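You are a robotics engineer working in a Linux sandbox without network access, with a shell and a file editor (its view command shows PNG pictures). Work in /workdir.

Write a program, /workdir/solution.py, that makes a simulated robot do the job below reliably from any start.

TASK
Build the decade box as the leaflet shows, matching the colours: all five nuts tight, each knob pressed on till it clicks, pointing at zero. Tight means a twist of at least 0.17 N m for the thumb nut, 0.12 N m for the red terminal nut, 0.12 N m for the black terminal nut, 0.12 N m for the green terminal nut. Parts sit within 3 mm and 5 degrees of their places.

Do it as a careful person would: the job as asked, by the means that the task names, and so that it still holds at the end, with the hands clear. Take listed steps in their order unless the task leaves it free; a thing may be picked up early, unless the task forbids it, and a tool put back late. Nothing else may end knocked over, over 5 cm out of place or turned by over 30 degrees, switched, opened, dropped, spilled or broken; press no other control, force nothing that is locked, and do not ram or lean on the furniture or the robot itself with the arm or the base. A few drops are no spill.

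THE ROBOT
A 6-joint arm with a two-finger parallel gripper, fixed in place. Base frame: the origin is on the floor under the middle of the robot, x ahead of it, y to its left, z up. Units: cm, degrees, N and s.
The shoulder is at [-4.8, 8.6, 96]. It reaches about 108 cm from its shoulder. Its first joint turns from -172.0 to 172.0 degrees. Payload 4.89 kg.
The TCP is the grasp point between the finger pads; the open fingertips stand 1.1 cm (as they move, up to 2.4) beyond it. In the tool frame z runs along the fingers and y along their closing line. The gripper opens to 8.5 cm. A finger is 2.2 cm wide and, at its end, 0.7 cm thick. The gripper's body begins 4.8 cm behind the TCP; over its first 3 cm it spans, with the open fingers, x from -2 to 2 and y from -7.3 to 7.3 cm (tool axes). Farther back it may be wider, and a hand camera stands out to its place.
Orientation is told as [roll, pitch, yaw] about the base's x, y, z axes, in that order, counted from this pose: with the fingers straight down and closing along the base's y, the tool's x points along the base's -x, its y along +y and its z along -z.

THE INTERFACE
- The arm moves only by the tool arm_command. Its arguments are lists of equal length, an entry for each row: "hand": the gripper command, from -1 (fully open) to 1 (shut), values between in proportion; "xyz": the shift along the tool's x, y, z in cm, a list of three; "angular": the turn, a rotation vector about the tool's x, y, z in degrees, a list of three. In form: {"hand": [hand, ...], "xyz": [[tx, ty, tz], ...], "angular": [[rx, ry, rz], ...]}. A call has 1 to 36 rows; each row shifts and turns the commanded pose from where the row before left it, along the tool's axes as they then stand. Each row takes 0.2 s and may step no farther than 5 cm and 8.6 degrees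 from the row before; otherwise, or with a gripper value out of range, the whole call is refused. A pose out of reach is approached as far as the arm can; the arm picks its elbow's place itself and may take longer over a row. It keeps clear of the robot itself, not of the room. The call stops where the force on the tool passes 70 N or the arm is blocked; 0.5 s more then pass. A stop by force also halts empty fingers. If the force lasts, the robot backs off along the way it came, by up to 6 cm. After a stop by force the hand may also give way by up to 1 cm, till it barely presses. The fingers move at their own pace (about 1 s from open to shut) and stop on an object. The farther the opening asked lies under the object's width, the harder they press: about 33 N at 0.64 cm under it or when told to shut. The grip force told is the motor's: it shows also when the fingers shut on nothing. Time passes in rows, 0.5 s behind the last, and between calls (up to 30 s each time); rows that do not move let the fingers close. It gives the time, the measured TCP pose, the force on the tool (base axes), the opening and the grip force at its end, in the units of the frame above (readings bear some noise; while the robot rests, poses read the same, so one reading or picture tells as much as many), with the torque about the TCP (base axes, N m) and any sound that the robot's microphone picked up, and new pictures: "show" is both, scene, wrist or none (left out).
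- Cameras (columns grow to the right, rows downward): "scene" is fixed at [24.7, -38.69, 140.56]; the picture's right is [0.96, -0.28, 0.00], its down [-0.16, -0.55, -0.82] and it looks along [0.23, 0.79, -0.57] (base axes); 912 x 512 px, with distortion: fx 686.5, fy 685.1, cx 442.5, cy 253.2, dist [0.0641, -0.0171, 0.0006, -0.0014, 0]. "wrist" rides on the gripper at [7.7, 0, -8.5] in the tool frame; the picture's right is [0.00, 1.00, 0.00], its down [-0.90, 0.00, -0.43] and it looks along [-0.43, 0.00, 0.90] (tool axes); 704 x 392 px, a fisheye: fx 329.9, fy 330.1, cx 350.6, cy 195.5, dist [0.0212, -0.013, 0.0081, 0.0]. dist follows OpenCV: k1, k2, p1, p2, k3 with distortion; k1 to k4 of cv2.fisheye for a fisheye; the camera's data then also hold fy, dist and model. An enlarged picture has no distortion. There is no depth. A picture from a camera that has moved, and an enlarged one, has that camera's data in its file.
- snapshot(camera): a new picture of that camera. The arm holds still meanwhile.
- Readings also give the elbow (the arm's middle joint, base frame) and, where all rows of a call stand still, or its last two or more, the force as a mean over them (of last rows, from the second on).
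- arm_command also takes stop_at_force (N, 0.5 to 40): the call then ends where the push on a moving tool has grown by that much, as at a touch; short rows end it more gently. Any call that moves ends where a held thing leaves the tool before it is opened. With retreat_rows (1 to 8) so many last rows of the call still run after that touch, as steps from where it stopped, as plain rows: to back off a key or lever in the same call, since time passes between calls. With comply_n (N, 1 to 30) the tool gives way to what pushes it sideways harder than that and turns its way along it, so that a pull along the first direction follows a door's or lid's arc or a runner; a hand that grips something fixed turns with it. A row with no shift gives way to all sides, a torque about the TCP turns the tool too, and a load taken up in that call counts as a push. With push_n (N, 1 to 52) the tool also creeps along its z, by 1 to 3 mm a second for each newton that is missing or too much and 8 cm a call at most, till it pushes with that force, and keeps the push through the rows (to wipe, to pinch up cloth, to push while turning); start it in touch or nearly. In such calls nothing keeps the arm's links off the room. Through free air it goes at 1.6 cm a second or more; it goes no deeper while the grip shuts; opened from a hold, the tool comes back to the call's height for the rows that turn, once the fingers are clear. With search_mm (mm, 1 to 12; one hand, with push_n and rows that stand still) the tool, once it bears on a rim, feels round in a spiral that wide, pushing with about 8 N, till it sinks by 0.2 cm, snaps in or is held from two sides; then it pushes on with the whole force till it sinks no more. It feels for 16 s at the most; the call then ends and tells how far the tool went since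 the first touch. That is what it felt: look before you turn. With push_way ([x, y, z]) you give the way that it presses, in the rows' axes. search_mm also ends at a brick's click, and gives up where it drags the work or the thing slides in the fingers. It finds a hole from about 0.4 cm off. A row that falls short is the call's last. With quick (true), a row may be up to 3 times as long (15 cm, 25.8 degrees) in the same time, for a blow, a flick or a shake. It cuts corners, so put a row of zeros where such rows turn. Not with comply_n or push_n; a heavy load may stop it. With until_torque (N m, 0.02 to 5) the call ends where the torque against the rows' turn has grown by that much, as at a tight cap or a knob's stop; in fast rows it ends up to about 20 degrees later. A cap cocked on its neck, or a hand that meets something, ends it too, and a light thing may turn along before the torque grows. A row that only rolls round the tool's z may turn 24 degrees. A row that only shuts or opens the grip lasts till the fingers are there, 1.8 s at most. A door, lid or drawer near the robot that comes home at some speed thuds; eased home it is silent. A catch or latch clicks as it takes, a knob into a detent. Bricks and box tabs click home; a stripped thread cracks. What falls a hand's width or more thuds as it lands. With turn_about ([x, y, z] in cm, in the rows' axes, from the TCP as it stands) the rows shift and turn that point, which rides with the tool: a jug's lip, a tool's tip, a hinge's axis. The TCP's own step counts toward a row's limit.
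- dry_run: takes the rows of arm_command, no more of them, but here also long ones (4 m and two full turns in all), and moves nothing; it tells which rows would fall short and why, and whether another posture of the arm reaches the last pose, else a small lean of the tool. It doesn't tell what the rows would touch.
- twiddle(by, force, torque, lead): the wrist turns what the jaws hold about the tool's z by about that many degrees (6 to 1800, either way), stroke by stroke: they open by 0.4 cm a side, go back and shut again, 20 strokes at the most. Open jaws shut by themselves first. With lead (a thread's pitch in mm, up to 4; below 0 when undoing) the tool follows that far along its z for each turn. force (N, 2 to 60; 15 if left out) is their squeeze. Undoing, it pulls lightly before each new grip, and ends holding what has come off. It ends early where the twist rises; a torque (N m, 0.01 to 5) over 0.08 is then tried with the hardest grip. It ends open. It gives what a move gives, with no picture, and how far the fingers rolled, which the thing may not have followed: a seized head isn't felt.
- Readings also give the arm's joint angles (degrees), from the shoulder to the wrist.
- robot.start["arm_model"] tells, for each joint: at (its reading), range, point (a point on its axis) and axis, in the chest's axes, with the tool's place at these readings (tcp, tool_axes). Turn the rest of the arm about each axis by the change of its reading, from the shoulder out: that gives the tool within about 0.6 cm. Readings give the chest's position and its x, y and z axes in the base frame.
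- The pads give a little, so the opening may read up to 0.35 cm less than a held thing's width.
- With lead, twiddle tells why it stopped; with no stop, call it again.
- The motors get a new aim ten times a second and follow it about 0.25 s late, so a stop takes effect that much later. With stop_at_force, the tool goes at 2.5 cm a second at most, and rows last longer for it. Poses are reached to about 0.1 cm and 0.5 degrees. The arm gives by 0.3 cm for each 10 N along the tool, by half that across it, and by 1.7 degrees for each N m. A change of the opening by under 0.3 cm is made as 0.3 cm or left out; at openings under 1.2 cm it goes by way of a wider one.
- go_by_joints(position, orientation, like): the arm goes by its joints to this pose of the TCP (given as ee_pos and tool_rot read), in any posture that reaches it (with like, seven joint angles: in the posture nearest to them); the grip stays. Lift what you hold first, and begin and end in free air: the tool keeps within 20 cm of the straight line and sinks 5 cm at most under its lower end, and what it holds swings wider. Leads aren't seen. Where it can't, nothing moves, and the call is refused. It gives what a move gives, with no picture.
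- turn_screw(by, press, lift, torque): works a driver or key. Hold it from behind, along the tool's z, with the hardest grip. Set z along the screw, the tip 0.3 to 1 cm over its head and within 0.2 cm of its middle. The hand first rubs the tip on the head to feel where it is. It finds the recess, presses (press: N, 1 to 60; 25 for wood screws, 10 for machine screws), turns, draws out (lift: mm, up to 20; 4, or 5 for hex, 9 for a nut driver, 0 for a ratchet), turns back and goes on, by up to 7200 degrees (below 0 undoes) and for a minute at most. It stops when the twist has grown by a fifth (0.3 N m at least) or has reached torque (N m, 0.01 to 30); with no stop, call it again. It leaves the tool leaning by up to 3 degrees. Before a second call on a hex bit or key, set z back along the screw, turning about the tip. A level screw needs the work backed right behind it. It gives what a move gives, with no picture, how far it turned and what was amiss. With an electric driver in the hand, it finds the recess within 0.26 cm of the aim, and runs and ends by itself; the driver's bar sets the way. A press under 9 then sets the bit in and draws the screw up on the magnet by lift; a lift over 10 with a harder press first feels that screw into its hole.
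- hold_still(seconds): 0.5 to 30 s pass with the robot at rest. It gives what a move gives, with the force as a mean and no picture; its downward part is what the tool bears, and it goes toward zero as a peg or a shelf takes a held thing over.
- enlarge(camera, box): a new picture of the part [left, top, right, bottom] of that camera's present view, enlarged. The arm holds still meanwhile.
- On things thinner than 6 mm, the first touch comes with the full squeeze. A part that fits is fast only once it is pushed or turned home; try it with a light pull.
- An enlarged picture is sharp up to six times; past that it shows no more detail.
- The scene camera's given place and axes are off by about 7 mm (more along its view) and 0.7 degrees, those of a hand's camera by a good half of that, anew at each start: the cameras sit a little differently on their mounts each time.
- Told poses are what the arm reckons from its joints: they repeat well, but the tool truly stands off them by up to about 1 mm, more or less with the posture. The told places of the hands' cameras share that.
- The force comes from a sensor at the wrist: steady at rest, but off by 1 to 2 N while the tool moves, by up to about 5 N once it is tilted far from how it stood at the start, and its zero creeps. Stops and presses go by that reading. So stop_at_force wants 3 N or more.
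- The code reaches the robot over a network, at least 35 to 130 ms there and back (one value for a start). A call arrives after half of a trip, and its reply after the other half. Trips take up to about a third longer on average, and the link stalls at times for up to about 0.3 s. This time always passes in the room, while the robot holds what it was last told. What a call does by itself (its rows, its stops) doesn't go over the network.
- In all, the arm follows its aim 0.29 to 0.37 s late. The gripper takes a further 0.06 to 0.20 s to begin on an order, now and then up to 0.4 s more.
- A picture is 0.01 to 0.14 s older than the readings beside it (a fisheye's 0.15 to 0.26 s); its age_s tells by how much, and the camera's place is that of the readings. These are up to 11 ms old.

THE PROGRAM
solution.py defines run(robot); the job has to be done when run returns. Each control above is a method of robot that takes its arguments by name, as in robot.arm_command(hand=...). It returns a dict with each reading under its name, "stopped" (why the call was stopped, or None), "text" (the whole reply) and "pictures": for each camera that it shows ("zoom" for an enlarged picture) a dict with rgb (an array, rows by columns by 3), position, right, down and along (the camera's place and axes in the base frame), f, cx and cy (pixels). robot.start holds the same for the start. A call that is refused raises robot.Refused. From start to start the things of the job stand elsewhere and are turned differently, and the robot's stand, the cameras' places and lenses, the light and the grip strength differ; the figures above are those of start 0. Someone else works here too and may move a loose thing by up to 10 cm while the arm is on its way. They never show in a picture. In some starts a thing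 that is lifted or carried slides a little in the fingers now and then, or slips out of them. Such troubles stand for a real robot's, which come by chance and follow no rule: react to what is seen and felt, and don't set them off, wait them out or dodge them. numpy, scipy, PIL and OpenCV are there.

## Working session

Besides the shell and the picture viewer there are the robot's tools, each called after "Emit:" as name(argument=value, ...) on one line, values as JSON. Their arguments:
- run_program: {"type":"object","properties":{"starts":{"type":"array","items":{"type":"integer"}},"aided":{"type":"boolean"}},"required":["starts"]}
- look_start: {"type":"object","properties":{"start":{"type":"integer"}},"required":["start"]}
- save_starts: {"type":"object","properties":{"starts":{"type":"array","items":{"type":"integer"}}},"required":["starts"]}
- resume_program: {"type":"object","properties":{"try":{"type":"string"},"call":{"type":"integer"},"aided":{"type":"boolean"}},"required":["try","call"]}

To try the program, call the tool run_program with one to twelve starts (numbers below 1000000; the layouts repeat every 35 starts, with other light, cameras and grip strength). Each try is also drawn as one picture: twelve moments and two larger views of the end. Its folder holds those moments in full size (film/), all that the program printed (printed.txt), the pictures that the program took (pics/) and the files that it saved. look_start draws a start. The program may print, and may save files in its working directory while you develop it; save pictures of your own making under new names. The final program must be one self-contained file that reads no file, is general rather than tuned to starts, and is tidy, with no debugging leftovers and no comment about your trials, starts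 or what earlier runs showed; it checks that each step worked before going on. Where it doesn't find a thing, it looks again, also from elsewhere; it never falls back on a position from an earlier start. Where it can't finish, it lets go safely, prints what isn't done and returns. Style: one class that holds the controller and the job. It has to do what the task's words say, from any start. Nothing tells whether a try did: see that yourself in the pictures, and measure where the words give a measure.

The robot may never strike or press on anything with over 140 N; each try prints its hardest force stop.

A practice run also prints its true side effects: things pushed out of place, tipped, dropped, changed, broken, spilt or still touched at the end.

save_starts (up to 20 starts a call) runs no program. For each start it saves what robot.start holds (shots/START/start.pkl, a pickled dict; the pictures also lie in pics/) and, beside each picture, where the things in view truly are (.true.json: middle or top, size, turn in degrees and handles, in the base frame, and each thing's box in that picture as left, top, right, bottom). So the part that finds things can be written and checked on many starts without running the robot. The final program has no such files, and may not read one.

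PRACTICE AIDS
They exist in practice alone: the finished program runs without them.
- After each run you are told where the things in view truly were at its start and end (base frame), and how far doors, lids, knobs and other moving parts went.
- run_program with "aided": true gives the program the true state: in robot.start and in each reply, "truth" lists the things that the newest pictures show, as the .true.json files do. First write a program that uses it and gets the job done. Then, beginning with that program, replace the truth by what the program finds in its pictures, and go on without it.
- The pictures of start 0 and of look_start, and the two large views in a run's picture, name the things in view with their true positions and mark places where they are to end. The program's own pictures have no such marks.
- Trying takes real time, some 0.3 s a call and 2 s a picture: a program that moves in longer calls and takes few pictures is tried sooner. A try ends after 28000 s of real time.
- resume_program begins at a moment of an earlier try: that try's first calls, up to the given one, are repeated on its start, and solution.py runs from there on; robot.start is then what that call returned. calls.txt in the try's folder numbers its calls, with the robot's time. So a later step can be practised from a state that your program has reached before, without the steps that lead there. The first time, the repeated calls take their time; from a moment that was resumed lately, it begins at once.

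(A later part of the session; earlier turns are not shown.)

```bash
cd /workdir; cat src/a_geometry.py src/b_models.py
```

```text
"""Builds the decade box: switch decks, dial panel, thumb nuts, collars, terminal nuts, knobs.

Units are cm, degrees and N. A pose is a 4 x 4 matrix in the base frame. Things are modelled as
stacks of cylinders and boxes, and are found by matching those models to the wrist pictures.
A step that goes wrong raises RuntimeError; the robot then looks round afresh and tries it again.
"""
from types import SimpleNamespace

import cv2
import numpy as np
from scipy import ndimage
from scipy.optimize import least_squares, linear_sum_assignment
from scipy.spatial.transform import Rotation

# ---------------------------------------------------------------- geometry

UP = np.array([0.0, 0.0, 1.0])
FINGERS_DOWN = np.diag([-1.0, 1.0, -1.0, 1.0])


def pose(xyz=(0, 0, 0), yaw=0.0, turn=(0, 0, 0)):
    """The pose at xyz, turned by the rotation vector `turn` and then by yaw about z."""
    out = np.eye(4)
    out[:3, :3] = (Rotation.from_euler("z", yaw, degrees=True)
                   * Rotation.from_rotvec(turn, degrees=True)).as_matrix()
    out[:3, 3] = xyz
    return out


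def shifted(frame, shift):
    out = frame.copy()
    out[:3, 3] += shift
    return out


def apply(frame, points):
    return np.asarray(points, float) @ frame[:3, :3].T + frame[:3, 3]


def inverse(frame):
    return np.linalg.inv(frame)


def turn_of(frame):
    return Rotation.from_matrix(frame[:3, :3]).as_rotvec(degrees=True)


def yaw_of(frame):
    return np.degrees(np.arctan2(-frame[0, 1], frame[1, 1]))


def tilt_of(frame):
    return np.degrees(np.arccos(np.clip(frame[2, 2], -1, 1)))


def wrap(angle):
    return (angle + 180) % 360 - 180


def heading(angle):
    return np.array([np.cos(np.radians(angle)), np.sin(np.radians(angle)), 0.0])


def bearing_of(vector):
    return np.degrees(np.arctan2(vector[1], vector[0]))


def length(vector):
    return np.linalg.norm(vector, axis=-1)


def grid(half_x, half_y, step):
    """Level offsets that fill a rectangle about the origin, as an array of rows by columns by 3."""
    xs, ys = (step * np.arange(-round(h / step), round(h / step) + 1) for h in (half_x, half_y))
    x, y = np.meshgrid(xs, ys, indexing="ij")
    return np.stack([x, y, 0 * x], axis=-1)


def peaks(score, spacing, least):
    """The indices of the local maxima of a map, the highest first."""
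    cells = np.argwhere((score == ndimage.maximum_filter(score, spacing)) & (score > least))
    return [tuple(cell) for cell in cells[np.argsort(-score[tuple(cells.T)])]]


# ---------------------------------------------------------------- models of the things

PAINTS = {"red": (175, 40, 35), "yellow": (200, 160, 30), "green": (35, 135, 65),
          "blue": (35, 70, 180), "brass": (170, 125, 25), "black": (48, 46, 46),
          "hole": (8, 8, 8), "white": (215, 212, 200), "metal": (130, 130, 130),
          "board": (45, 105, 60), "steel": (55, 68, 82), "bench": (112, 134, 145),
          "hand": (25, 25, 25)}
PAINT_NAMES = list(PAINTS)
PAINT_LOGS = np.log(np.array(list(PAINTS.values())) + 25.0)

DIALS = {"red": (-6.9, 2.2), "yellow": (-2.3, 2.2), "green": (2.3, 2.2), "blue": (6.9, 2.2)}
POSTS = {"red": (-4.2, -3.2), "black": (0.0, -3.2), "green": (4.2, -3.2)}
STUDS = [(-9.1, -3.6), (9.1, -3.6)]
HANDLES = [(-10.1, 2.2), (10.1, 2.2)]
BOARD_TOP, SEAT_TOP, RIM, PANEL_TOP, STUD_TOP, SHAFT_TOP, POST_TOP = 0.7, 1.2, 4.4, 4.6, 5.6, 6.0, 6.7
PANEL_REST, HANDLE_TOP = 1.4, 2.8
PITCH, THREAD = 0.08, 2160  # a nut's lead for each turn, and the degrees that it takes to run it down
LEAFLET_SLOPE = 65          # the leaflets lean back and rise no more steeply than this

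# For each kind: its width in the grip, the fingertips' height over its foot, and the height of its foot
# in the case where it meets its pin or seat, where it stops when lowered lightly, and where it is home.
KINDS = {"deck": dict(width=2.18, grip=2.4, meets=SEAT_TOP, stops=BOARD_TOP, home=BOARD_TOP),
         "panel": dict(width=0.6, grip=0.45, meets=POST_TOP, stops=RIM, home=RIM),
         "thumb nut": dict(width=2.38, grip=0.65, meets=STUD_TOP, stops=5.1, home=PANEL_TOP, tight=0.17),
         "collar": dict(width=1.87, grip=0.3, meets=POST_TOP, stops=PANEL_TOP, home=PANEL_TOP),
         "terminal nut": dict(width=1.79, grip=0.7, meets=POST_TOP, stops=6.3, home=5.8, tight=0.12),
         "knob": dict(width=2.5, grip=0.5, meets=SHAFT_TOP, stops=4.88, home=4.78)}


def disc(paint, radius, bottom, top, at=(0, 0)):
    return SimpleNamespace(round=True, paint=PAINT_NAMES.index(paint),
                           middle=np.array([*at, (bottom + top) / 2]),
                           half=np.array([radius, radius, (top - bottom) / 2]))


def block(paint, half, bottom, top, at=(0, 0)):
    return SimpleNamespace(round=False, paint=PAINT_NAMES.index(paint),
                           middle=np.array([*at, (bottom + top) / 2]),
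                           half=np.array([*half, (top - bottom) / 2]))


def part_shape(kind, colour):
    """A part that stands on its foot. A deck's key lies along -y, a knob points along +y."""
    if kind == "panel":
        return panel_shape()
    if kind == "deck":
        return [block(colour, (1.485, 1.485), 0.06, 0.7), block(colour, (0.48, 0.36), 0.06, 0.68, (0, -1.83)),
                disc(colour, 1.25, 0.7, 2.0), disc("white", 1.44, 2.0, 2.22),
                disc("metal", 1.08, 2.22, 3.44), disc(colour, 0.893, 3.44, 3.46),
                disc("metal", 0.297, 3.46, 5.25)]
    if kind == "knob":
        return [disc(colour, 1.385, 0.02, 0.25), disc(colour, 1.225, 0.25, 1.7), disc("black", 0.99, 1.72, 1.75),
                block("white", (0.09, 0.6), 1.76, 1.79, (0, 0.68)),
                block("metal", (0.085, 0.06), 0.25, 1.76, (0, 1.22)), disc("hole", 0.32, 0, 0.02)]
    foot, radius, top = {"collar": (0.02, 0.935, 1.2), "terminal nut": (0.32, 0.885, 2.08),
                         "thumb nut": (0.6, 1.175, 1.61)}[kind]
    stem = [] if kind == "collar" else [disc("brass", 0.65, 0.02, foot)]
    return stem + [disc(colour, radius, foot, top), disc("hole", 0.278, 0, top + 0.02)]


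def ways_to_rest(kind, shape):
    """How a part can rest over the origin: on its foot first, then on its side, top along x, or upside down."""
    if kind == "panel":
        return [pose([0, 0, height], turn=(tilt, 0, 0)) for height in (0, 2, 4) for tilt in (0, -12, 12, -24, 24)]
    ways = {"deck": [(92, 0), (92, 180), (92, 270), (112, 90)], "collar": [(90, 0)]}.get(kind, [(90, 0), (180, 0)])
    return [np.eye(4), *(tipped(shape, tilt, spin) for tilt, spin in ways)]


def ways_to_lean(kind, shape):
    """How a part may have come to lean on something, or to stop on an edge."""
    if kind == "deck":
        return [tipped(shape, tilt, spin) for tilt in (50, 25, 72) for spin in (0, 90, 180, 270)]
    return [tipped(shape, tilt, 0) for tilt in (45, 135)]


def tipped(shape, tilt, spin):
    frame = pose(turn=(0, tilt, 0)) @ pose(yaw=spin)
    return shifted(frame, -footing(shape, frame))


def footing(shape, frame):
    """The point under the bulk of a shape at the level of its lowest edge."""
    bulk = np.average([solid.middle for solid in shape], axis=0, weights=[solid.half.prod() for solid in shape])
    lowest = apply(frame, outline(shape, UP, 0.3)[0])[:, 2].min() if tilt_of(frame) > 0.1 else frame[2, 3]
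    return np.array([*apply(frame, bulk * UP)[:2], lowest])


def make_part(kind, colour, seat):
    """A part of the job; `seat` is its place in the case's frame."""
    shape = part_shape(kind, colour)
    return SimpleNamespace(
        kind=kind, name=f"{colour} {kind}", seat=seat, shape=shape,
        rests=ways_to_rest(kind, shape), leans=ways_to_lean(kind, shape),
        look={"brass": "yellow", "black": "dark"}.get(colour, colour), keyed=kind in ("deck", "panel", "knob"),
        pose=None,              # while it is loose
        upset=False,            # it may have fallen over, or onto something
        last_seen=None,         # where it last stood, or slipped out of the fingers
        not_at=[],              # places where it was looked for in vain
        blocked=[],             # grips that the hand couldn't get to
        turned=0.0,             # how far a nut has been run down
        placed=False, fastened=False, done=False, **KINDS[kind])


def list_parts():
    """The parts in the leaflet's order."""
    return [*(make_part("deck", colour, at) for colour, at in DIALS.items()),
            make_part("panel", "white", (0, 0)),
            *(make_part("thumb nut", "brass", at) for at in STUDS),
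            *(make_part(kind, colour, at) for kind in ("collar", "terminal nut") for colour, at in POSTS.items()),
            *(make_part("knob", colour, at) for colour, at in DIALS.items())]


def case_shape():
    shape = [block("steel", (11, 0.12), 0, RIM, (0, y)) for y in (-5.48, 5.48)]
    shape += [block("steel", (0.12, 5.6), 0, RIM, (x, 0)) for x in (-10.88, 10.88)]
    shape += [block("board", (10.76, 5.36), 0, BOARD_TOP)]
    for colour, (x, y) in DIALS.items():
        shape += [block(colour, (1.85, 0.15), BOARD_TOP, SEAT_TOP, (x, y + 1.7))]
        for side in (-1, 1):
            shape += [block(colour, (0.15, 1.85), BOARD_TOP, SEAT_TOP, (x + 1.7 * side, y)),
                      block(colour, (0.5, 0.15), BOARD_TOP, SEAT_TOP, (x + 1.07 * side, y - 1.7))]
    for at in POSTS.values():
        shape += [disc("metal", 0.6, BOARD_TOP, RIM - 0.01, at), disc("white", 0.6, RIM - 0.01, RIM, at)]
    return shape + [disc("metal", 0.5, BOARD_TOP, RIM, at) for at in STUDS] + pin_shape()


def pin_shape():
    """The threaded ends of the posts and studs, which stand out of the panel."""
    return [*(disc("brass", 0.24, RIM, POST_TOP - 0.1, at) for at in POSTS.values()),
            *(disc("metal", 0.24, RIM, STUD_TOP - 0.1, at) for at in STUDS)]


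def panel_shape():
    shape = [block("white", (11, 5.6), 0, 0.2)]
    for colour, (x, y) in DIALS.items():
        shape += [disc("hole", 0.41, 0.2, 0.202, (x, y)), block(colour, (1.59, 0.35), 0.2, 0.202, (x, -0.42))]
    shape += [disc("hole", 0.35, 0.2, 0.202, at) for at in [*POSTS.values(), *STUDS]]
    for x, y in HANDLES:
        shape += [block("metal", (0.3, 2.5), HANDLE_TOP - 0.8, HANDLE_TOP, (x, y))]
        shape += [block("metal", (0.3, 0.3), 0.2, HANDLE_TOP - 0.8, (x, y + dy)) for dy in (-2.2, 2.2)]
    return shape


def rest_shape():
    """The wooden H that the panel lies on at first, in the panel's frame."""
    strips = [block("brass", (0.6, 4.8), -PANEL_REST, 0, (x, -0.35)) for x in (-5.5, 5.5)]
    return [*strips, block("brass", (4.9, 0.8), -PANEL_REST, -0.9, (0, -0.35))]


def fingertip(opening):
    """How far the fingertips stand beyond the TCP."""
    return np.interp(opening, [0, 2, 3.2, 4.5, 6.5, 8.5], [2.4, 2.43, 2.35, 2.19, 1.8, 1.1])


def finger_shape(opening):
    """What the fingers hide from the wrist camera, in the tool frame."""
    tip, shape = fingertip(opening), []
    for side in (-1, 1):
        shape += [block("hand", (1.2, 0.45), tip - 3.8, tip + 0.1, (0, side * (opening / 2 + 0.42))),
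                  block("hand", (1.0, 0.75), tip - 3.8, tip - 0.2, (0, side * (opening / 2 + 0.9))),
                  block("hand", (2.1, 2.2), -9, tip - 3.2, (0, side * (opening / 2 + 2.2)))]
    return shape


def hand_points(opening):
    """Points that fill the hand and its camera, in the tool frame."""
    tip, face = fingertip(opening), opening / 2
    solids = [block("hand", (2, 6.5), -10, tip - 6), disc("hand", 3.9, -28, -7),
              block("hand", (1.3, 1.4), -10.6, -7.7, (7.7, 0)), block("hand", (0.6, 1.4), -11.4, -9.2, (9.5, 0)),
              block("hand", (1.1, 4.2), -11.5, -7, (-4.2, 0))]
    for side in (-1, 1):
        solids += [block("hand", (1.1, 0.375), tip - 3.8, tip, (0, side * (face + 0.375))),
                   block("hand", (0.8, 0.3), tip - 3.8, tip - 0.7, (0, side * (face + 1.05))),
                   block("hand", (1.9, 1.65), tip - 6, tip - 3.9, (0, side * (face + 1.65)))]
    return fill(solids)


def fill(shape):
    """A few points in each solid of a shape, its corners or rim among them."""
    points = []
    for solid in shape:
        axes = [np.linspace(-1, 1, 2 + int(np.sqrt(4 * half))) for half in solid.half]
        unit = np.stack(np.meshgrid(*axes), axis=-1).reshape(-1, 3)
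        if solid.round:
            unit[:, :2] /= np.maximum(length(unit[:, :2]), 1)[:, None]
        points.append(solid.middle + unit * solid.half)
    return np.concatenate(points)


def bounds(shape):
    """The middle of a shape and the radius of a ball that holds it."""
    low = np.min([solid.middle - solid.half for solid in shape], axis=0)
    high = np.max([solid.middle + solid.half for solid in shape], axis=0)
    return (low + high) / 2, length(high - low) / 2


def gaps(scene, points, most=3.0):
    """How far each point is from the nearest solid in a list of (shape, pose); below zero inside."""
    gap = np.full(points.shape[:-1], most)
    for shape, frame in scene:
        middle, radius = bounds(shape)
        near = length(points - apply(frame, middle)) < radius + most
        local, least = apply(inverse(frame), points[near]), gap[near]
        for solid in shape if near.any() else []:
            beyond = abs(local - solid.middle) - solid.half
            if solid.round:
                beyond[:, 0], beyond[:, 1] = length((local - solid.middle)[:, :2]) - solid.half[0], -np.inf
            least = np.minimum(least, length(np.maximum(beyond, 0)) + np.minimum(beyond.max(axis=1), 0))
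        gap[near] = least
    return gap


def cast(scene, origin, rays, shrink=0.0):
    """For each ray: the paint of what it meets first in a list of (shape, pose), and how far off."""
    paint, depth = np.full(len(rays), PAINT_NAMES.index("bench")), np.full(len(rays), np.inf)
    for shape, frame in scene:
        start, way = apply(inverse(frame), origin), frame[:3, :3].T @ rays.T + 1e-12
        middle, radius = bounds(shape)
        within_sight = ((middle - start) @ way) ** 2 > length(middle - start) ** 2 - radius ** 2
        for solid in shape if within_sight.any() else []:
            offset, half = start - solid.middle, np.maximum(solid.half - shrink, 0)
            slabs = (-half - offset)[:, None] / way, (half - offset)[:, None] / way
            near, far = np.minimum(*slabs).max(axis=0), np.maximum(*slabs).min(axis=0)
            if solid.round:
                a, b = way[0] ** 2 + way[1] ** 2, offset[:2] @ way[:2]
                gap = b * b - a * (offset[:2] @ offset[:2] - half[0] ** 2)
                root = np.sqrt(np.maximum(gap, 0))
                near, far = np.maximum(near, (-b - root) / a), np.minimum(far, (-b + root) / a)
            hit = (near < far) & (near > 0) & (near < depth)
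            paint[hit], depth[hit] = solid.paint, near[hit]
    return paint, depth


def outline(shape, eye, spacing):
    """Points on the edges of a shape as seen from `eye`, and the edges' directions there."""
    points, tangents = [], []

    def add_line(a, b):
        count = int(length(b - a) / spacing)
        points.extend(a + (b - a) * (i + 0.5) / count for i in range(count))
        tangents.extend([(b - a) / max(length(b - a), 1e-9)] * count)

    for solid in shape:
        middle, half = solid.middle, solid.half
        levels = [half[2] * UP, -half[2] * UP] if half[2] > 0.02 else [half[2] * UP]
        if solid.round:
            angles = np.linspace(0, 2 * np.pi, max(32, int(6.3 * half[0] / spacing)), endpoint=False)
            ring = np.stack([np.cos(angles), np.sin(angles), 0 * angles], axis=1)
            for level in levels:
                points.extend(middle + level + half[0] * ring)
                tangents.extend(np.cross(UP, ring))
            to_eye = (eye - middle)[:2]
            spread = np.degrees(np.arccos(min(1, half[0] / max(length(to_eye), 1e-9))))
            for side in (-1, 1):
                flank = middle + half[0] * heading(bearing_of(to_eye) + side * spread)
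                add_line(flank - half[2] * UP, flank + half[2] * UP)
        else:
            corners = [middle + half * signs for signs in ((1, 1, 0), (-1, 1, 0), (-1, -1, 0), (1, -1, 0))]
            for level in levels:
                for i in range(4):
                    add_line(corners[i - 1] + level, corners[i] + level)
    return np.array(points), np.array(tangents)
```

```bash
cd /workdir; cat src/c_pictures.py src/d_finding.py
```

```text
# ---------------------------------------------------------------- pictures

LOOKS = ("bench", "red", "yellow", "green", "blue", "shade", "dark", "light", "grey")
LIKENESS = np.array([                                   # how well each look suits each paint
    [-1, 1, -1, -1, -1, -0.3, 0.1, 0, 0.1],             # red
    [-1, -1, 1, -1, -1, -0.3, 0.1, 0, 0.1],             # yellow
    [-1, -1, -1, 1, -1, -0.1, 0.1, 0, 0.1],             # green
    [-1, -1, -1, -1, 1, -0.1, 0.1, 0, 0.1],             # blue
    [-1, -1, 1, -1, -1, -0.3, 0.1, 0, 0.1],             # brass
    [-1, -0.5, -0.5, -0.5, -0.5, 0.2, 1, 0, 0.5],       # black
    [-0.3, 0, 0, 0, 0, 0.5, 1, -0.3, 0.3],              # hole
    [-1, -0.3, -0.3, -0.3, -0.3, -0.5, -0.5, 1, 0.5],   # white
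    [-0.3, 0, 0, 0, 0, 0.3, 0.5, 0.8, 0.8],             # metal
    [-1, -1, -1, 1, -1, 0, 0.3, -0.5, 0.3],             # board
    [-0.3, -1, -1, -0.5, -0.5, 1, 1, -0.5, 0.3],        # steel
    [1, -1, -1, -1, -1, 0.6, -0.7, -0.5, 0]])           # bench


def mat_colour(rgb, usual=None):
    """The colour of the bench mat: the bluest broad surface that isn't dark, or the usual if none is like it."""
    pixels = rgb[::4, ::4].reshape(-1, 3) + 4.0
    red, green, blue = np.log(pixels).T
    cast_of = blue - red
    alike = (abs(green - red - 0.7 * cast_of) < 0.07) & (cast_of < 0.5) & (pixels[:, 0] < 250) & (pixels[:, 1] > 55)
    if usual is not None:
        alike &= cast_of > np.log(usual[2] / usual[0]) - 0.2
    if alike.mean() < 0.05:
        return np.array(PAINTS["bench"], float) if usual is None else usual
    alike &= green > np.percentile(green[alike], 50) - 0.4
    alike &= abs(cast_of - np.percentile(cast_of[alike], 70)) < 0.1
    unclipped = alike & (pixels[:, 2] <= max(250, np.percentile(pixels[alike, 2], 20)))
    return np.median(pixels[alike, 0]) * np.median(pixels[unclipped] / pixels[unclipped, :1], axis=0)


def classify(rgb, mat):
    """The look of each pixel, once exposure and colour cast are evened out on the bench mat."""
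    rgb = cv2.GaussianBlur(rgb.astype(np.float32), (0, 0), 0.6) + 4
    ratio, clipped = rgb / mat, rgb > 252
    ratio = np.where(clipped & clipped[..., 2:], np.maximum(ratio, ratio[..., :1]), ratio)
    log_r, log_g, log_b = np.moveaxis(np.log(ratio), 2, 0)
    even = ratio * PAINTS["bench"]
    r, g, b = np.moveaxis(even, 2, 0)
    r = np.where(clipped[..., 0], np.maximum(r, g), r)
    tint = np.hypot(log_r - log_g, log_b - log_g)
    plain = (tint < 0.11 - 0.1 * np.maximum(log_r, 0)) & (log_g > -0.45) & (log_g < 0.35) & ~clipped[..., 0]
    rules = [ndimage.binary_opening(plain, np.ones((3, 3))),
             (r > 1.3 * np.maximum(g, b) + 4) & (g - b < 0.35 * (r - b)),
             (np.minimum(r, g) > 1.3 * b + 5) & (r > 0.92 * g),
             g > 1.12 * np.maximum(r, b) + 3,
             (b > 1.27 * g + 5) & (b > 1.55 * r),
             (tint < 0.13) & (log_g < -0.3),
             even.max(axis=2) < 90,
             (even.min(axis=2) > 138) | (rgb.min(axis=2) > 235)]
    return np.select(rules, range(len(rules)), LOOKS.index("grey")).astype(np.uint8)


def make_view(picture, mount, blinds=(), usual_mat=None):
    """A picture with its camera's pose, corrected for how the camera sits on its mount."""
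    left, _, right = np.linalg.svd(np.array([picture["right"], picture["down"], picture["along"]]).T)
    told = pose(picture["position"])
    told[:3, :3] = left @ right
    logs = np.log(cv2.GaussianBlur(picture["rgb"].astype(np.float32), (0, 0), 0.8) + 25)
    mat = mat_colour(picture["rgb"], usual_mat)
    return SimpleNamespace(told=told, frame=told @ mount, logs=logs, mat=mat, looks=classify(picture["rgb"], mat),
                           focal=np.array([picture["f"], picture.get("fy", picture["f"])]),
                           centre=np.array([picture["cx"], picture["cy"]]), blinds=list(blinds),
                           fisheye=picture["dist"] if picture.get("model") == "fisheye" else None)


def project(view, points):
    local = apply(inverse(view.frame), points)
    flat = local[..., :2] / np.maximum(local[..., 2:], 1e-3)
    if view.fisheye is not None:
        r = np.maximum(length(flat), 1e-9)
        angle = np.arctan(r)
        flat *= (angle / r * np.polyval([*view.fisheye[::-1], 1], angle * angle))[..., None]
    return flat * view.focal + view.centre


def in_picture(view, pixels, margin=2):
    inside = ((pixels > margin) & (pixels < np.array(view.looks.shape[::-1]) - 1 - margin)).all(axis=-1)
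    return inside if view.fisheye is None else inside & (length(pixels - view.centre) < 1.05 * view.focal[0])


def looks_at(view, pixels):
    rows, columns = view.looks.shape
    cells = np.rint(np.clip(pixels, 0, (columns - 1, rows - 1))).astype(int)
    return view.looks[cells[..., 1], cells[..., 0]]


def shows(view, points, *looks):
    """Which of the points are seen against one of these looks."""
    pixels = project(view, points)
    return in_picture(view, pixels) & np.isin(looks_at(view, pixels), [LOOKS.index(look) for look in looks])


def sample(image, pixels):
    """The image's values at a two-dimensional array of pixel positions."""
    pixels = pixels.astype(np.float32)
    return cv2.remap(image, pixels[..., 0], pixels[..., 1], cv2.INTER_LINEAR, borderMode=cv2.BORDER_REPLICATE)


def rays_to(view, points):
    rays = points - view.frame[:3, 3]
    return rays / length(rays)[..., None]


def visible_edges(view, shape, frame, others, spacing):
    """The shape's edge points that should show as a change of colour in this view."""
    eye = view.frame[:3, 3]
    local, tangents = outline(shape, apply(inverse(frame), eye), spacing)
    points = apply(frame, local)
    across = np.cross(rays_to(view, points), tangents @ frame[:3, :3].T)
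    across /= np.maximum(length(across), 1e-9)[:, None]
    scene = [(shape, frame), *others]
    paint_a, paint_b = (cast(scene, eye, rays_to(view, points + step * across))[0] for step in (-0.012, 0.012))
    in_sight = cast(scene, eye, rays_to(view, points), shrink=0.005)[1] > length(points - eye)
    change = PAINT_LOGS[paint_b] - PAINT_LOGS[paint_a]
    grey = change.mean(axis=1, keepdims=True)
    shiny = np.isin(np.stack([paint_a, paint_b]), PAINT_NAMES.index("metal")).any(axis=0)
    change -= grey * np.where(shiny, 1, np.where(length(change - grey) > 0.5, 0.85, 0))[:, None]
    hidden = np.isin(np.stack([paint_a, paint_b]), PAINT_NAMES.index("hand")).any(axis=0)
    keep = (length(change) > 0.45) & in_sight & ~hidden & in_picture(view, project(view, points), 6)
    normals = project(view, points + 0.01 * across) - project(view, points)
    return SimpleNamespace(view=view, local=local[keep], paints=np.stack([paint_a, paint_b], axis=1)[keep],
                           normals=normals[keep] / length(normals[keep])[:, None],
                           change=change[keep] / length(change[keep])[:, None])


def trace_edges(edges, frame, reach):
    """Looks within `reach` cm across each edge for the change of colour that is expected there."""
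    view, points = edges.view, apply(frame, edges.local)
    edges.scale = length(points - view.frame[:3, 3]) / view.focal[0]
    pixels, span = project(view, points), reach / np.median(edges.scale) + 1.5
    steps = np.arange(-span - 1.5, span + 1.6, 0.5)
    strips = sample(view.logs, pixels[:, None] + steps[:, None] * edges.normals[:, None])
    profile = np.einsum("nsc,nc->ns", strips, edges.change)
    rise, steps = profile[:, 6:] - profile[:, :-6], steps[3:-3]
    best = np.clip((rise * np.exp(-0.5 * (steps / span) ** 2)).argmax(axis=1), 1, len(steps) - 2)
    before, peak, after = (rise[np.arange(len(best)), best + i] for i in (-1, 0, 1))
    nudge = np.clip(0.5 * (before - after) / np.minimum(before - 2 * peak + after, -1e-6), -1, 1)
    edges.found = pixels + (steps[best] + 0.5 * nudge)[:, None] * edges.normals
    edges.clear = peak > 0.07


def edge_errors(edges, frame):
    misses = project(edges.view, apply(frame, edges.local)) - edges.found
    return (misses * edges.normals).sum(axis=1) * edges.scale


def fit(views, shape, guess, slack, others=(), reaches=(0.25, 0.12, 0.06, 0.04), spacing=0.1):
    """Refines a pose on the edges in the pictures.

    `slack` tells how far the guess may be off in x, y, z and in turns about these (the shape's axes).
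    The result holds the pose, the share of the expected edges that were seen, and as its
    support the number of edge points that were seen less the number that were missed.
    """
    slack = np.array(slack, float)
    free, change = slack > 0, np.zeros(6)
    result = SimpleNamespace(pose=guess, share=0.0, support=-np.inf, edges=[])

    def moved(values):
        change[free] = values
        return guess @ pose(change[:3], turn=change[3:])

    for reach in reaches:
        seen = [visible_edges(view, shape, result.pose, [*others, *view.blinds], spacing) for view in views]
        seen = [edges for edges in seen if len(edges.local) > 5]
        if not seen:
            return result
        for edges in seen:
            trace_edges(edges, result.pose, reach)
        soft = max(reach / 4, 0.012)

        def cost(values):
            errors = np.concatenate([edge_errors(e, moved(values))[e.clear] for e in seen]) / soft
            return np.concatenate([np.sign(errors) * np.sqrt(np.log1p(errors ** 2)), 3 * values / slack[free]])

        result.pose = moved(least_squares(cost, change[free], x_scale=slack[free], max_nfev=15).x)
    for edges in seen:
        edges.good = edges.clear & (abs(edge_errors(edges, result.pose)) < 0.03 + 0.7 * edges.scale)
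    good = np.concatenate([edges.good for edges in seen])
    result.edges, result.share, result.support = seen, good.mean(), 2 * good.sum() - len(good)
    return result


def best_turn(views, part, guess, others):
    """The pose, turned about the part's axis to where its key or pointer is seen."""
    fits = [fit(views, part.shape, guess @ pose(yaw=yaw), (0.3, 0.3, 0, 0, 0, 15), others, (0.3, 0.12, 0.06))
            for yaw in range(0, 360, 15) if part.keyed]
    return max(fits, key=lambda result: result.support).pose if fits else guess


def likeness(view, shape, frame, others, offsets):
    """How much the view looks like the shape among the others, from -1 to 1, at each offset of its pose.

    The result is None where too little of the shape would be in sight.
    """
    middle, radius = bounds(shape)
    centre, eye, step = apply(frame, middle), view.frame[:3, 3], (radius + 0.3) / (14 if radius < 5 else 40)
    if not in_picture(view, project(view, centre)):
        return None
    plane = np.linalg.svd([centre - eye])[2][1:]
    points = centre + grid(radius + 0.3, radius + 0.3, step)[..., :2] @ plane
    paint, depth = cast([(shape, frame)], eye, rays_to(view, points.reshape(-1, 3)))
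    inside = np.isfinite(depth)
    near = (ndimage.distance_transform_edt(~inside.reshape(points.shape[:2])) <= max(1.5, 0.4 / step)).ravel()
    points, paint, depth, inside = points.reshape(-1, 3)[near], paint[near], depth[near], inside[near]
    pixels = project(view, points)
    background, cover = cast([*others, *view.blinds], eye, rays_to(view, points))
    seen = in_picture(view, pixels) & np.where(inside, cover > depth, background != PAINT_NAMES.index("hand"))
    if seen[inside].mean() < 0.6 or seen[~inside].mean() < 0.2:
        return None
    weights = seen * np.where(inside, 0.6 / seen[inside].sum(), 0.4 / seen[~inside].sum())
    shifts = project(view, centre + offsets) - project(view, centre)
    looks = looks_at(view, pixels[seen] + shifts[:, None])
    if (paint[inside] == PAINT_NAMES.index("black")).mean() > 0.6:
        looks[looks == LOOKS.index("shade")] = LOOKS.index("dark")
    behind = LIKENESS[background[seen], looks]
    evidence = LIKENESS[paint[seen], looks] - np.maximum(behind, 0) * np.isfinite(cover[seen])
    return np.where(inside[seen], evidence, behind) @ weights[seen]


def match(views, shape, frames, others, reach, step):
    """The best of these poses, shifted by up to `reach`, as (score, pose), on the views that agree best."""
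    offsets, best = grid(reach, reach, step).reshape(-1, 3), (-1.0, frames[0])
    for frame in frames:
        scores = [likeness(view, shape, frame, others, offsets) for view in views]
        scores = [score for score in scores if score is not None]
        if scores:
            top = np.sort(scores, axis=0)[-4:]
            score = top.sum(axis=0) / max(len(top), min(len(views), 1.5))
            if score.max() > best[0]:
                best = score.max(), shifted(frame, offsets[score.argmax()])
    return best


# ---------------------------------------------------------------- finding the things

def find_plate(views, shape, centre, face, look, rests=(np.eye(4),)):
    """The pose of the panel or the case, by its broad face that lies `face` above its origin, or None."""
    step, candidates = 0.5, []
    ground, cells = centre + grid(60, 60, step), grid(14, 14, step)
    for view in views:
        filled = shows(view, ground + face * UP, look).astype(np.float32)
        bare = shows(view, ground + face * UP, "bench").astype(np.float32)
        scores = []
        for yaw in range(0, 180, 6):
            outside = (abs(apply(pose(yaw=-yaw), cells))[..., :2] - (10.8, 5.4)).max(axis=2)
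            body, rim = outside < 0, (outside > 0.5) & (outside < 2.5)
            scores.append(cv2.filter2D(filled, -1, body / body.sum() - rim / rim.sum())
                          + cv2.filter2D(bare, -1, 0.3 * rim / rim.sum() - body / body.sum()))
        score, turn = np.max(scores, axis=0), 6 * np.argmax(scores, axis=0)
        candidates += [(score[cell], ground[cell], turn[cell]) for cell in peaks(score, 25, 0.3)[:2]]
    for _, place, yaw in sorted(candidates, key=lambda candidate: -candidate[0])[:5]:
        results = []
        for flip in (0, 180):
            frames = [pose(place, yaw + flip + change) @ rest for change in range(-6, 7, 3) for rest in rests]
            guess, tilt = match(views, shape, frames, (), 2.0, 0.5)[1], 15 * (len(rests) > 1)
            result = fit(views, shape, guess, (2, 2, 2, tilt, tilt, 6), (), (1.0, 1.0, 0.6, 0.3, 0.15), 0.4)
            results.append((colours_agree(views, result.pose, shape), result.share, result.pose))
        agreement, share, frame = max(results, key=lambda result: result[0] + result[1])
        if share > (0.28 if agreement > 0.3 else 0.55):
            return frame
    return None


def colours_agree(views, frame, shape):
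    """The share of the shape's red, yellow and blue marks that the best view shows in their places."""
    marks = [solid for solid in shape if PAINT_NAMES[solid.paint] in ("red", "yellow", "blue")]
    across = grid(0.8, 0.8, 0.4).reshape(-1, 3) + UP
    return max(np.mean([shows(view, apply(frame, mark.middle + mark.half * across), PAINT_NAMES[mark.paint]).any()
                        for mark in marks]) for view in views)


def turned(rest, place, step, keyed):
    """The poses of a part that rests in this way at this place, `step` degrees apart where that matters."""
    return [pose(place, yaw) @ rest for yaw in (range(0, 360, step) if keyed or 1 < tilt_of(rest) < 179 else [0])]


def identify(views, part, place, others):
    """How well the part, resting near this place, explains the views: (score up to 1, pose)."""
    frames = turned(part.rests[0], place, 30, part.keyed)[:3]
    if part.upset:
        frames += [frame for rest in part.rests[1:3] + part.leans[:1] for frame in turned(rest, place, 45, False)]
    coarse = 0.35 if part.kind == "deck" else 0.2
    score, frame = match(views, part.shape, frames, others, 6 * coarse, coarse)
    if score < 0.33:
        return score / 2, frame
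    place, upright = footing(part.shape, frame), tilt_of(frame) < 1
    frames = [frame for rest in (part.rests[:1] if upright else part.rests[1:] + part.leans[:2])
              for frame in turned(rest, place, 15, part.keyed and upright)]
    score, frame = match(views, part.shape, frames, others, coarse if upright else 0.6, 0.1)
    slack = (0.5, 0.5, 0, 0, 0, 8 * part.keyed) if upright else (0.5, 0.5, 0.5, 8, 8, 0)
    result = fit(views, part.shape, frame, slack, others, (0.3, 0.2), 0.25)
    return (score + result.share) / 2, result.pose


def find_rest(views, part, place, others):
    """The best fit among all the ways that the part may lie near this place, from close views."""
    guesses, reach = [], 0.7 * bounds(part.shape)[1]
    for rest in part.rests + part.leans:
        frames = turned(rest, place, 15, part.keyed)
        guesses += [match(views, part.shape, frames[i:i + 4], others, reach, reach / 9)
                    for i in range(0, len(frames), 4)]
    guesses = sorted(guesses, key=lambda guess: -guess[0])[:14]
    fits = [fit(views, part.shape, frame, (0.8, 0.8, 0.8, 15, 15, 15 * part.keyed), others,
                (0.5, 0.5, 0.3, 0.15, 0.08, 0.05), 0.15) for _, frame in guesses]
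    return max(fits, key=lambda result: result.support)


def belief(part, score, frame):
    """Above zero where a sighting with this score is worth going to.

    Near where a part fell, any spot of its colour is worth a closer look.
    """
    at = footing(part.shape, frame)
    away = 0 if part.last_seen is None else length((at - part.last_seen)[:2])
    if part.upset and part.last_seen is not None and away < 12:
        score = max(score, 0.34 + score / 10)
    doubt = 0.12 * sum(length(at - other) < 2 for other in part.not_at) + np.interp(away, [0, 11, 25], [0, 0.03, 0.15])
    return score - doubt - (0.3 if part.upset else 0.37)


def find_parts(views, floor, parts, others):
    """Sets the pose of each of these parts that is found.

    `floor` holds the points that a part could rest on. Those off the bench count only for upset parts.
    """
    step = length((floor[1, 0] - floor[0, 0])[:2])
    bare = np.max([shows(view, floor, "bench") for view in views], axis=0).astype(float)
    close, around = (ndimage.uniform_filter(bare, round(size / step)) for size in (1.5, 7))
    on_top, apart = floor[..., 2] > floor[..., 2].min() + 0.1, gaps(others, floor + UP) > 0.7
    in_the_open = around * ((close < 0.75) & (around > 0.3) & apart & ~on_top)
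    for look in {part.look for part in parts}:
        alike, places = [part for part in parts if part.look == look], []
        glossy = ["grey", "shade"] if look == "dark" else []
        spots = [shows(view, floor + 0.8 * UP, look, *glossy).astype(float) for view in views]
        spots = [-ndimage.gaussian_laplace(spot, 0.9 / step) * (0.9 / step) ** 2 for spot in spots]
        votes = np.sort(spots, axis=0)[-4:].mean(axis=0)
        cells = peaks(votes * in_the_open, round(3 / step), 0.06)[:30]
        if any(part.upset for part in alike):
            cells += peaks(votes * (on_top & apart), round(3 / step), 0.06)[:6]
        for cell in cells:
            taken = [footing(part.shape, frame) for found in places for part, (score, frame) in zip(alike, found)
                     if score > 0.55]
            if all(length(floor[cell] - place) > 1.8 for place in taken):
                places.append([identify(views, part, floor[cell], others) if part.upset or not on_top[cell]
                               else (0.0, np.eye(4)) for part in alike])
        scores = np.reshape([[belief(part, *seen) for part, seen in zip(alike, found)] for found in places],
                            (-1, len(alike)))
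        for row, column in zip(*linear_sum_assignment(np.maximum(scores, 0), maximize=True)):
            if scores[row, column] > 0:
                alike[column].pose = places[row][column][1]


def sit_of_camera(views, panel):
    """How the camera sits on its mount, and the panel's true pose, from views of it from several sides."""
    shape = panel_shape()
    fits = [fit([view], shape, panel, (2, 2, 2, 3, 3, 3), (), (1.0, 0.6, 0.3, 0.12, 0.06, 0.04), 0.2)
            for view in views]
    seen = [result.edges[0] for result in fits if result.share > 0.6]
    if len(seen) < 4:
        raise RuntimeError("the panel wasn't seen clearly enough to calibrate the camera")

    def unpack(values):
        return pose(values[:3], turn=values[3:6]), panel @ pose(values[6:9], values[9])

    def cost(values):
        mount, frame = unpack(values)
        for edges in seen:
            edges.view.frame = edges.view.told @ mount
        errors = [(edge_errors(edges, frame) / np.maximum(edges.scale, 0.03))[edges.good] for edges in seen]
        return np.concatenate([*errors, values[:6]])

    return unpack(least_squares(cost, np.zeros(10), loss="soft_l1").x)


def map_obstacles(views, ground, known):
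    """A map of the things that have no model: they may reach up to where some view sees the bench behind.

    Gives the distance from them for each cell at each level, and the cells that are bare bench.
    """
    step = length(ground[1, 0] - ground[0, 0])
    levels = np.arange(0, 20, step)
    heights, unseen = np.zeros(ground.shape[:2]), np.ones(ground.shape[:2], bool)
    for level in levels:
        unseen[unseen] = ~np.any([shows(view, ground[unseen] + level * UP, "bench") for view in views], axis=0)
        heights[unseen] = level + step
    bare = ndimage.binary_opening(heights == 0, iterations=3)
    before_the_bench = np.cumsum(bare, axis=0) == 0
    modelled = np.minimum(gaps(known, ground + 0.5 * UP), gaps(known, ground + 1.5 * UP)) < 1.0
    heights[before_the_bench | modelled] = 0
    white = np.max([shows(view, ground, "light") for view in views], axis=0) & (heights > 0)
    leaflet = ndimage.uniform_filter(white - 0.35 * (heights > 0), round(8 / step)) > 0
    slope = 1 + np.tan(np.radians(LEAFLET_SLOPE)) * step * np.cumsum(leaflet & (heights > 0), axis=0)
    heights[leaflet] = np.minimum(heights, slope)[leaflet]
    solid = ndimage.grey_closing(heights, size=3)[..., None] > levels
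    return step * (ndimage.distance_transform_edt(~solid) - ndimage.distance_transform_edt(solid) - 0.5 * ~solid), bare
```

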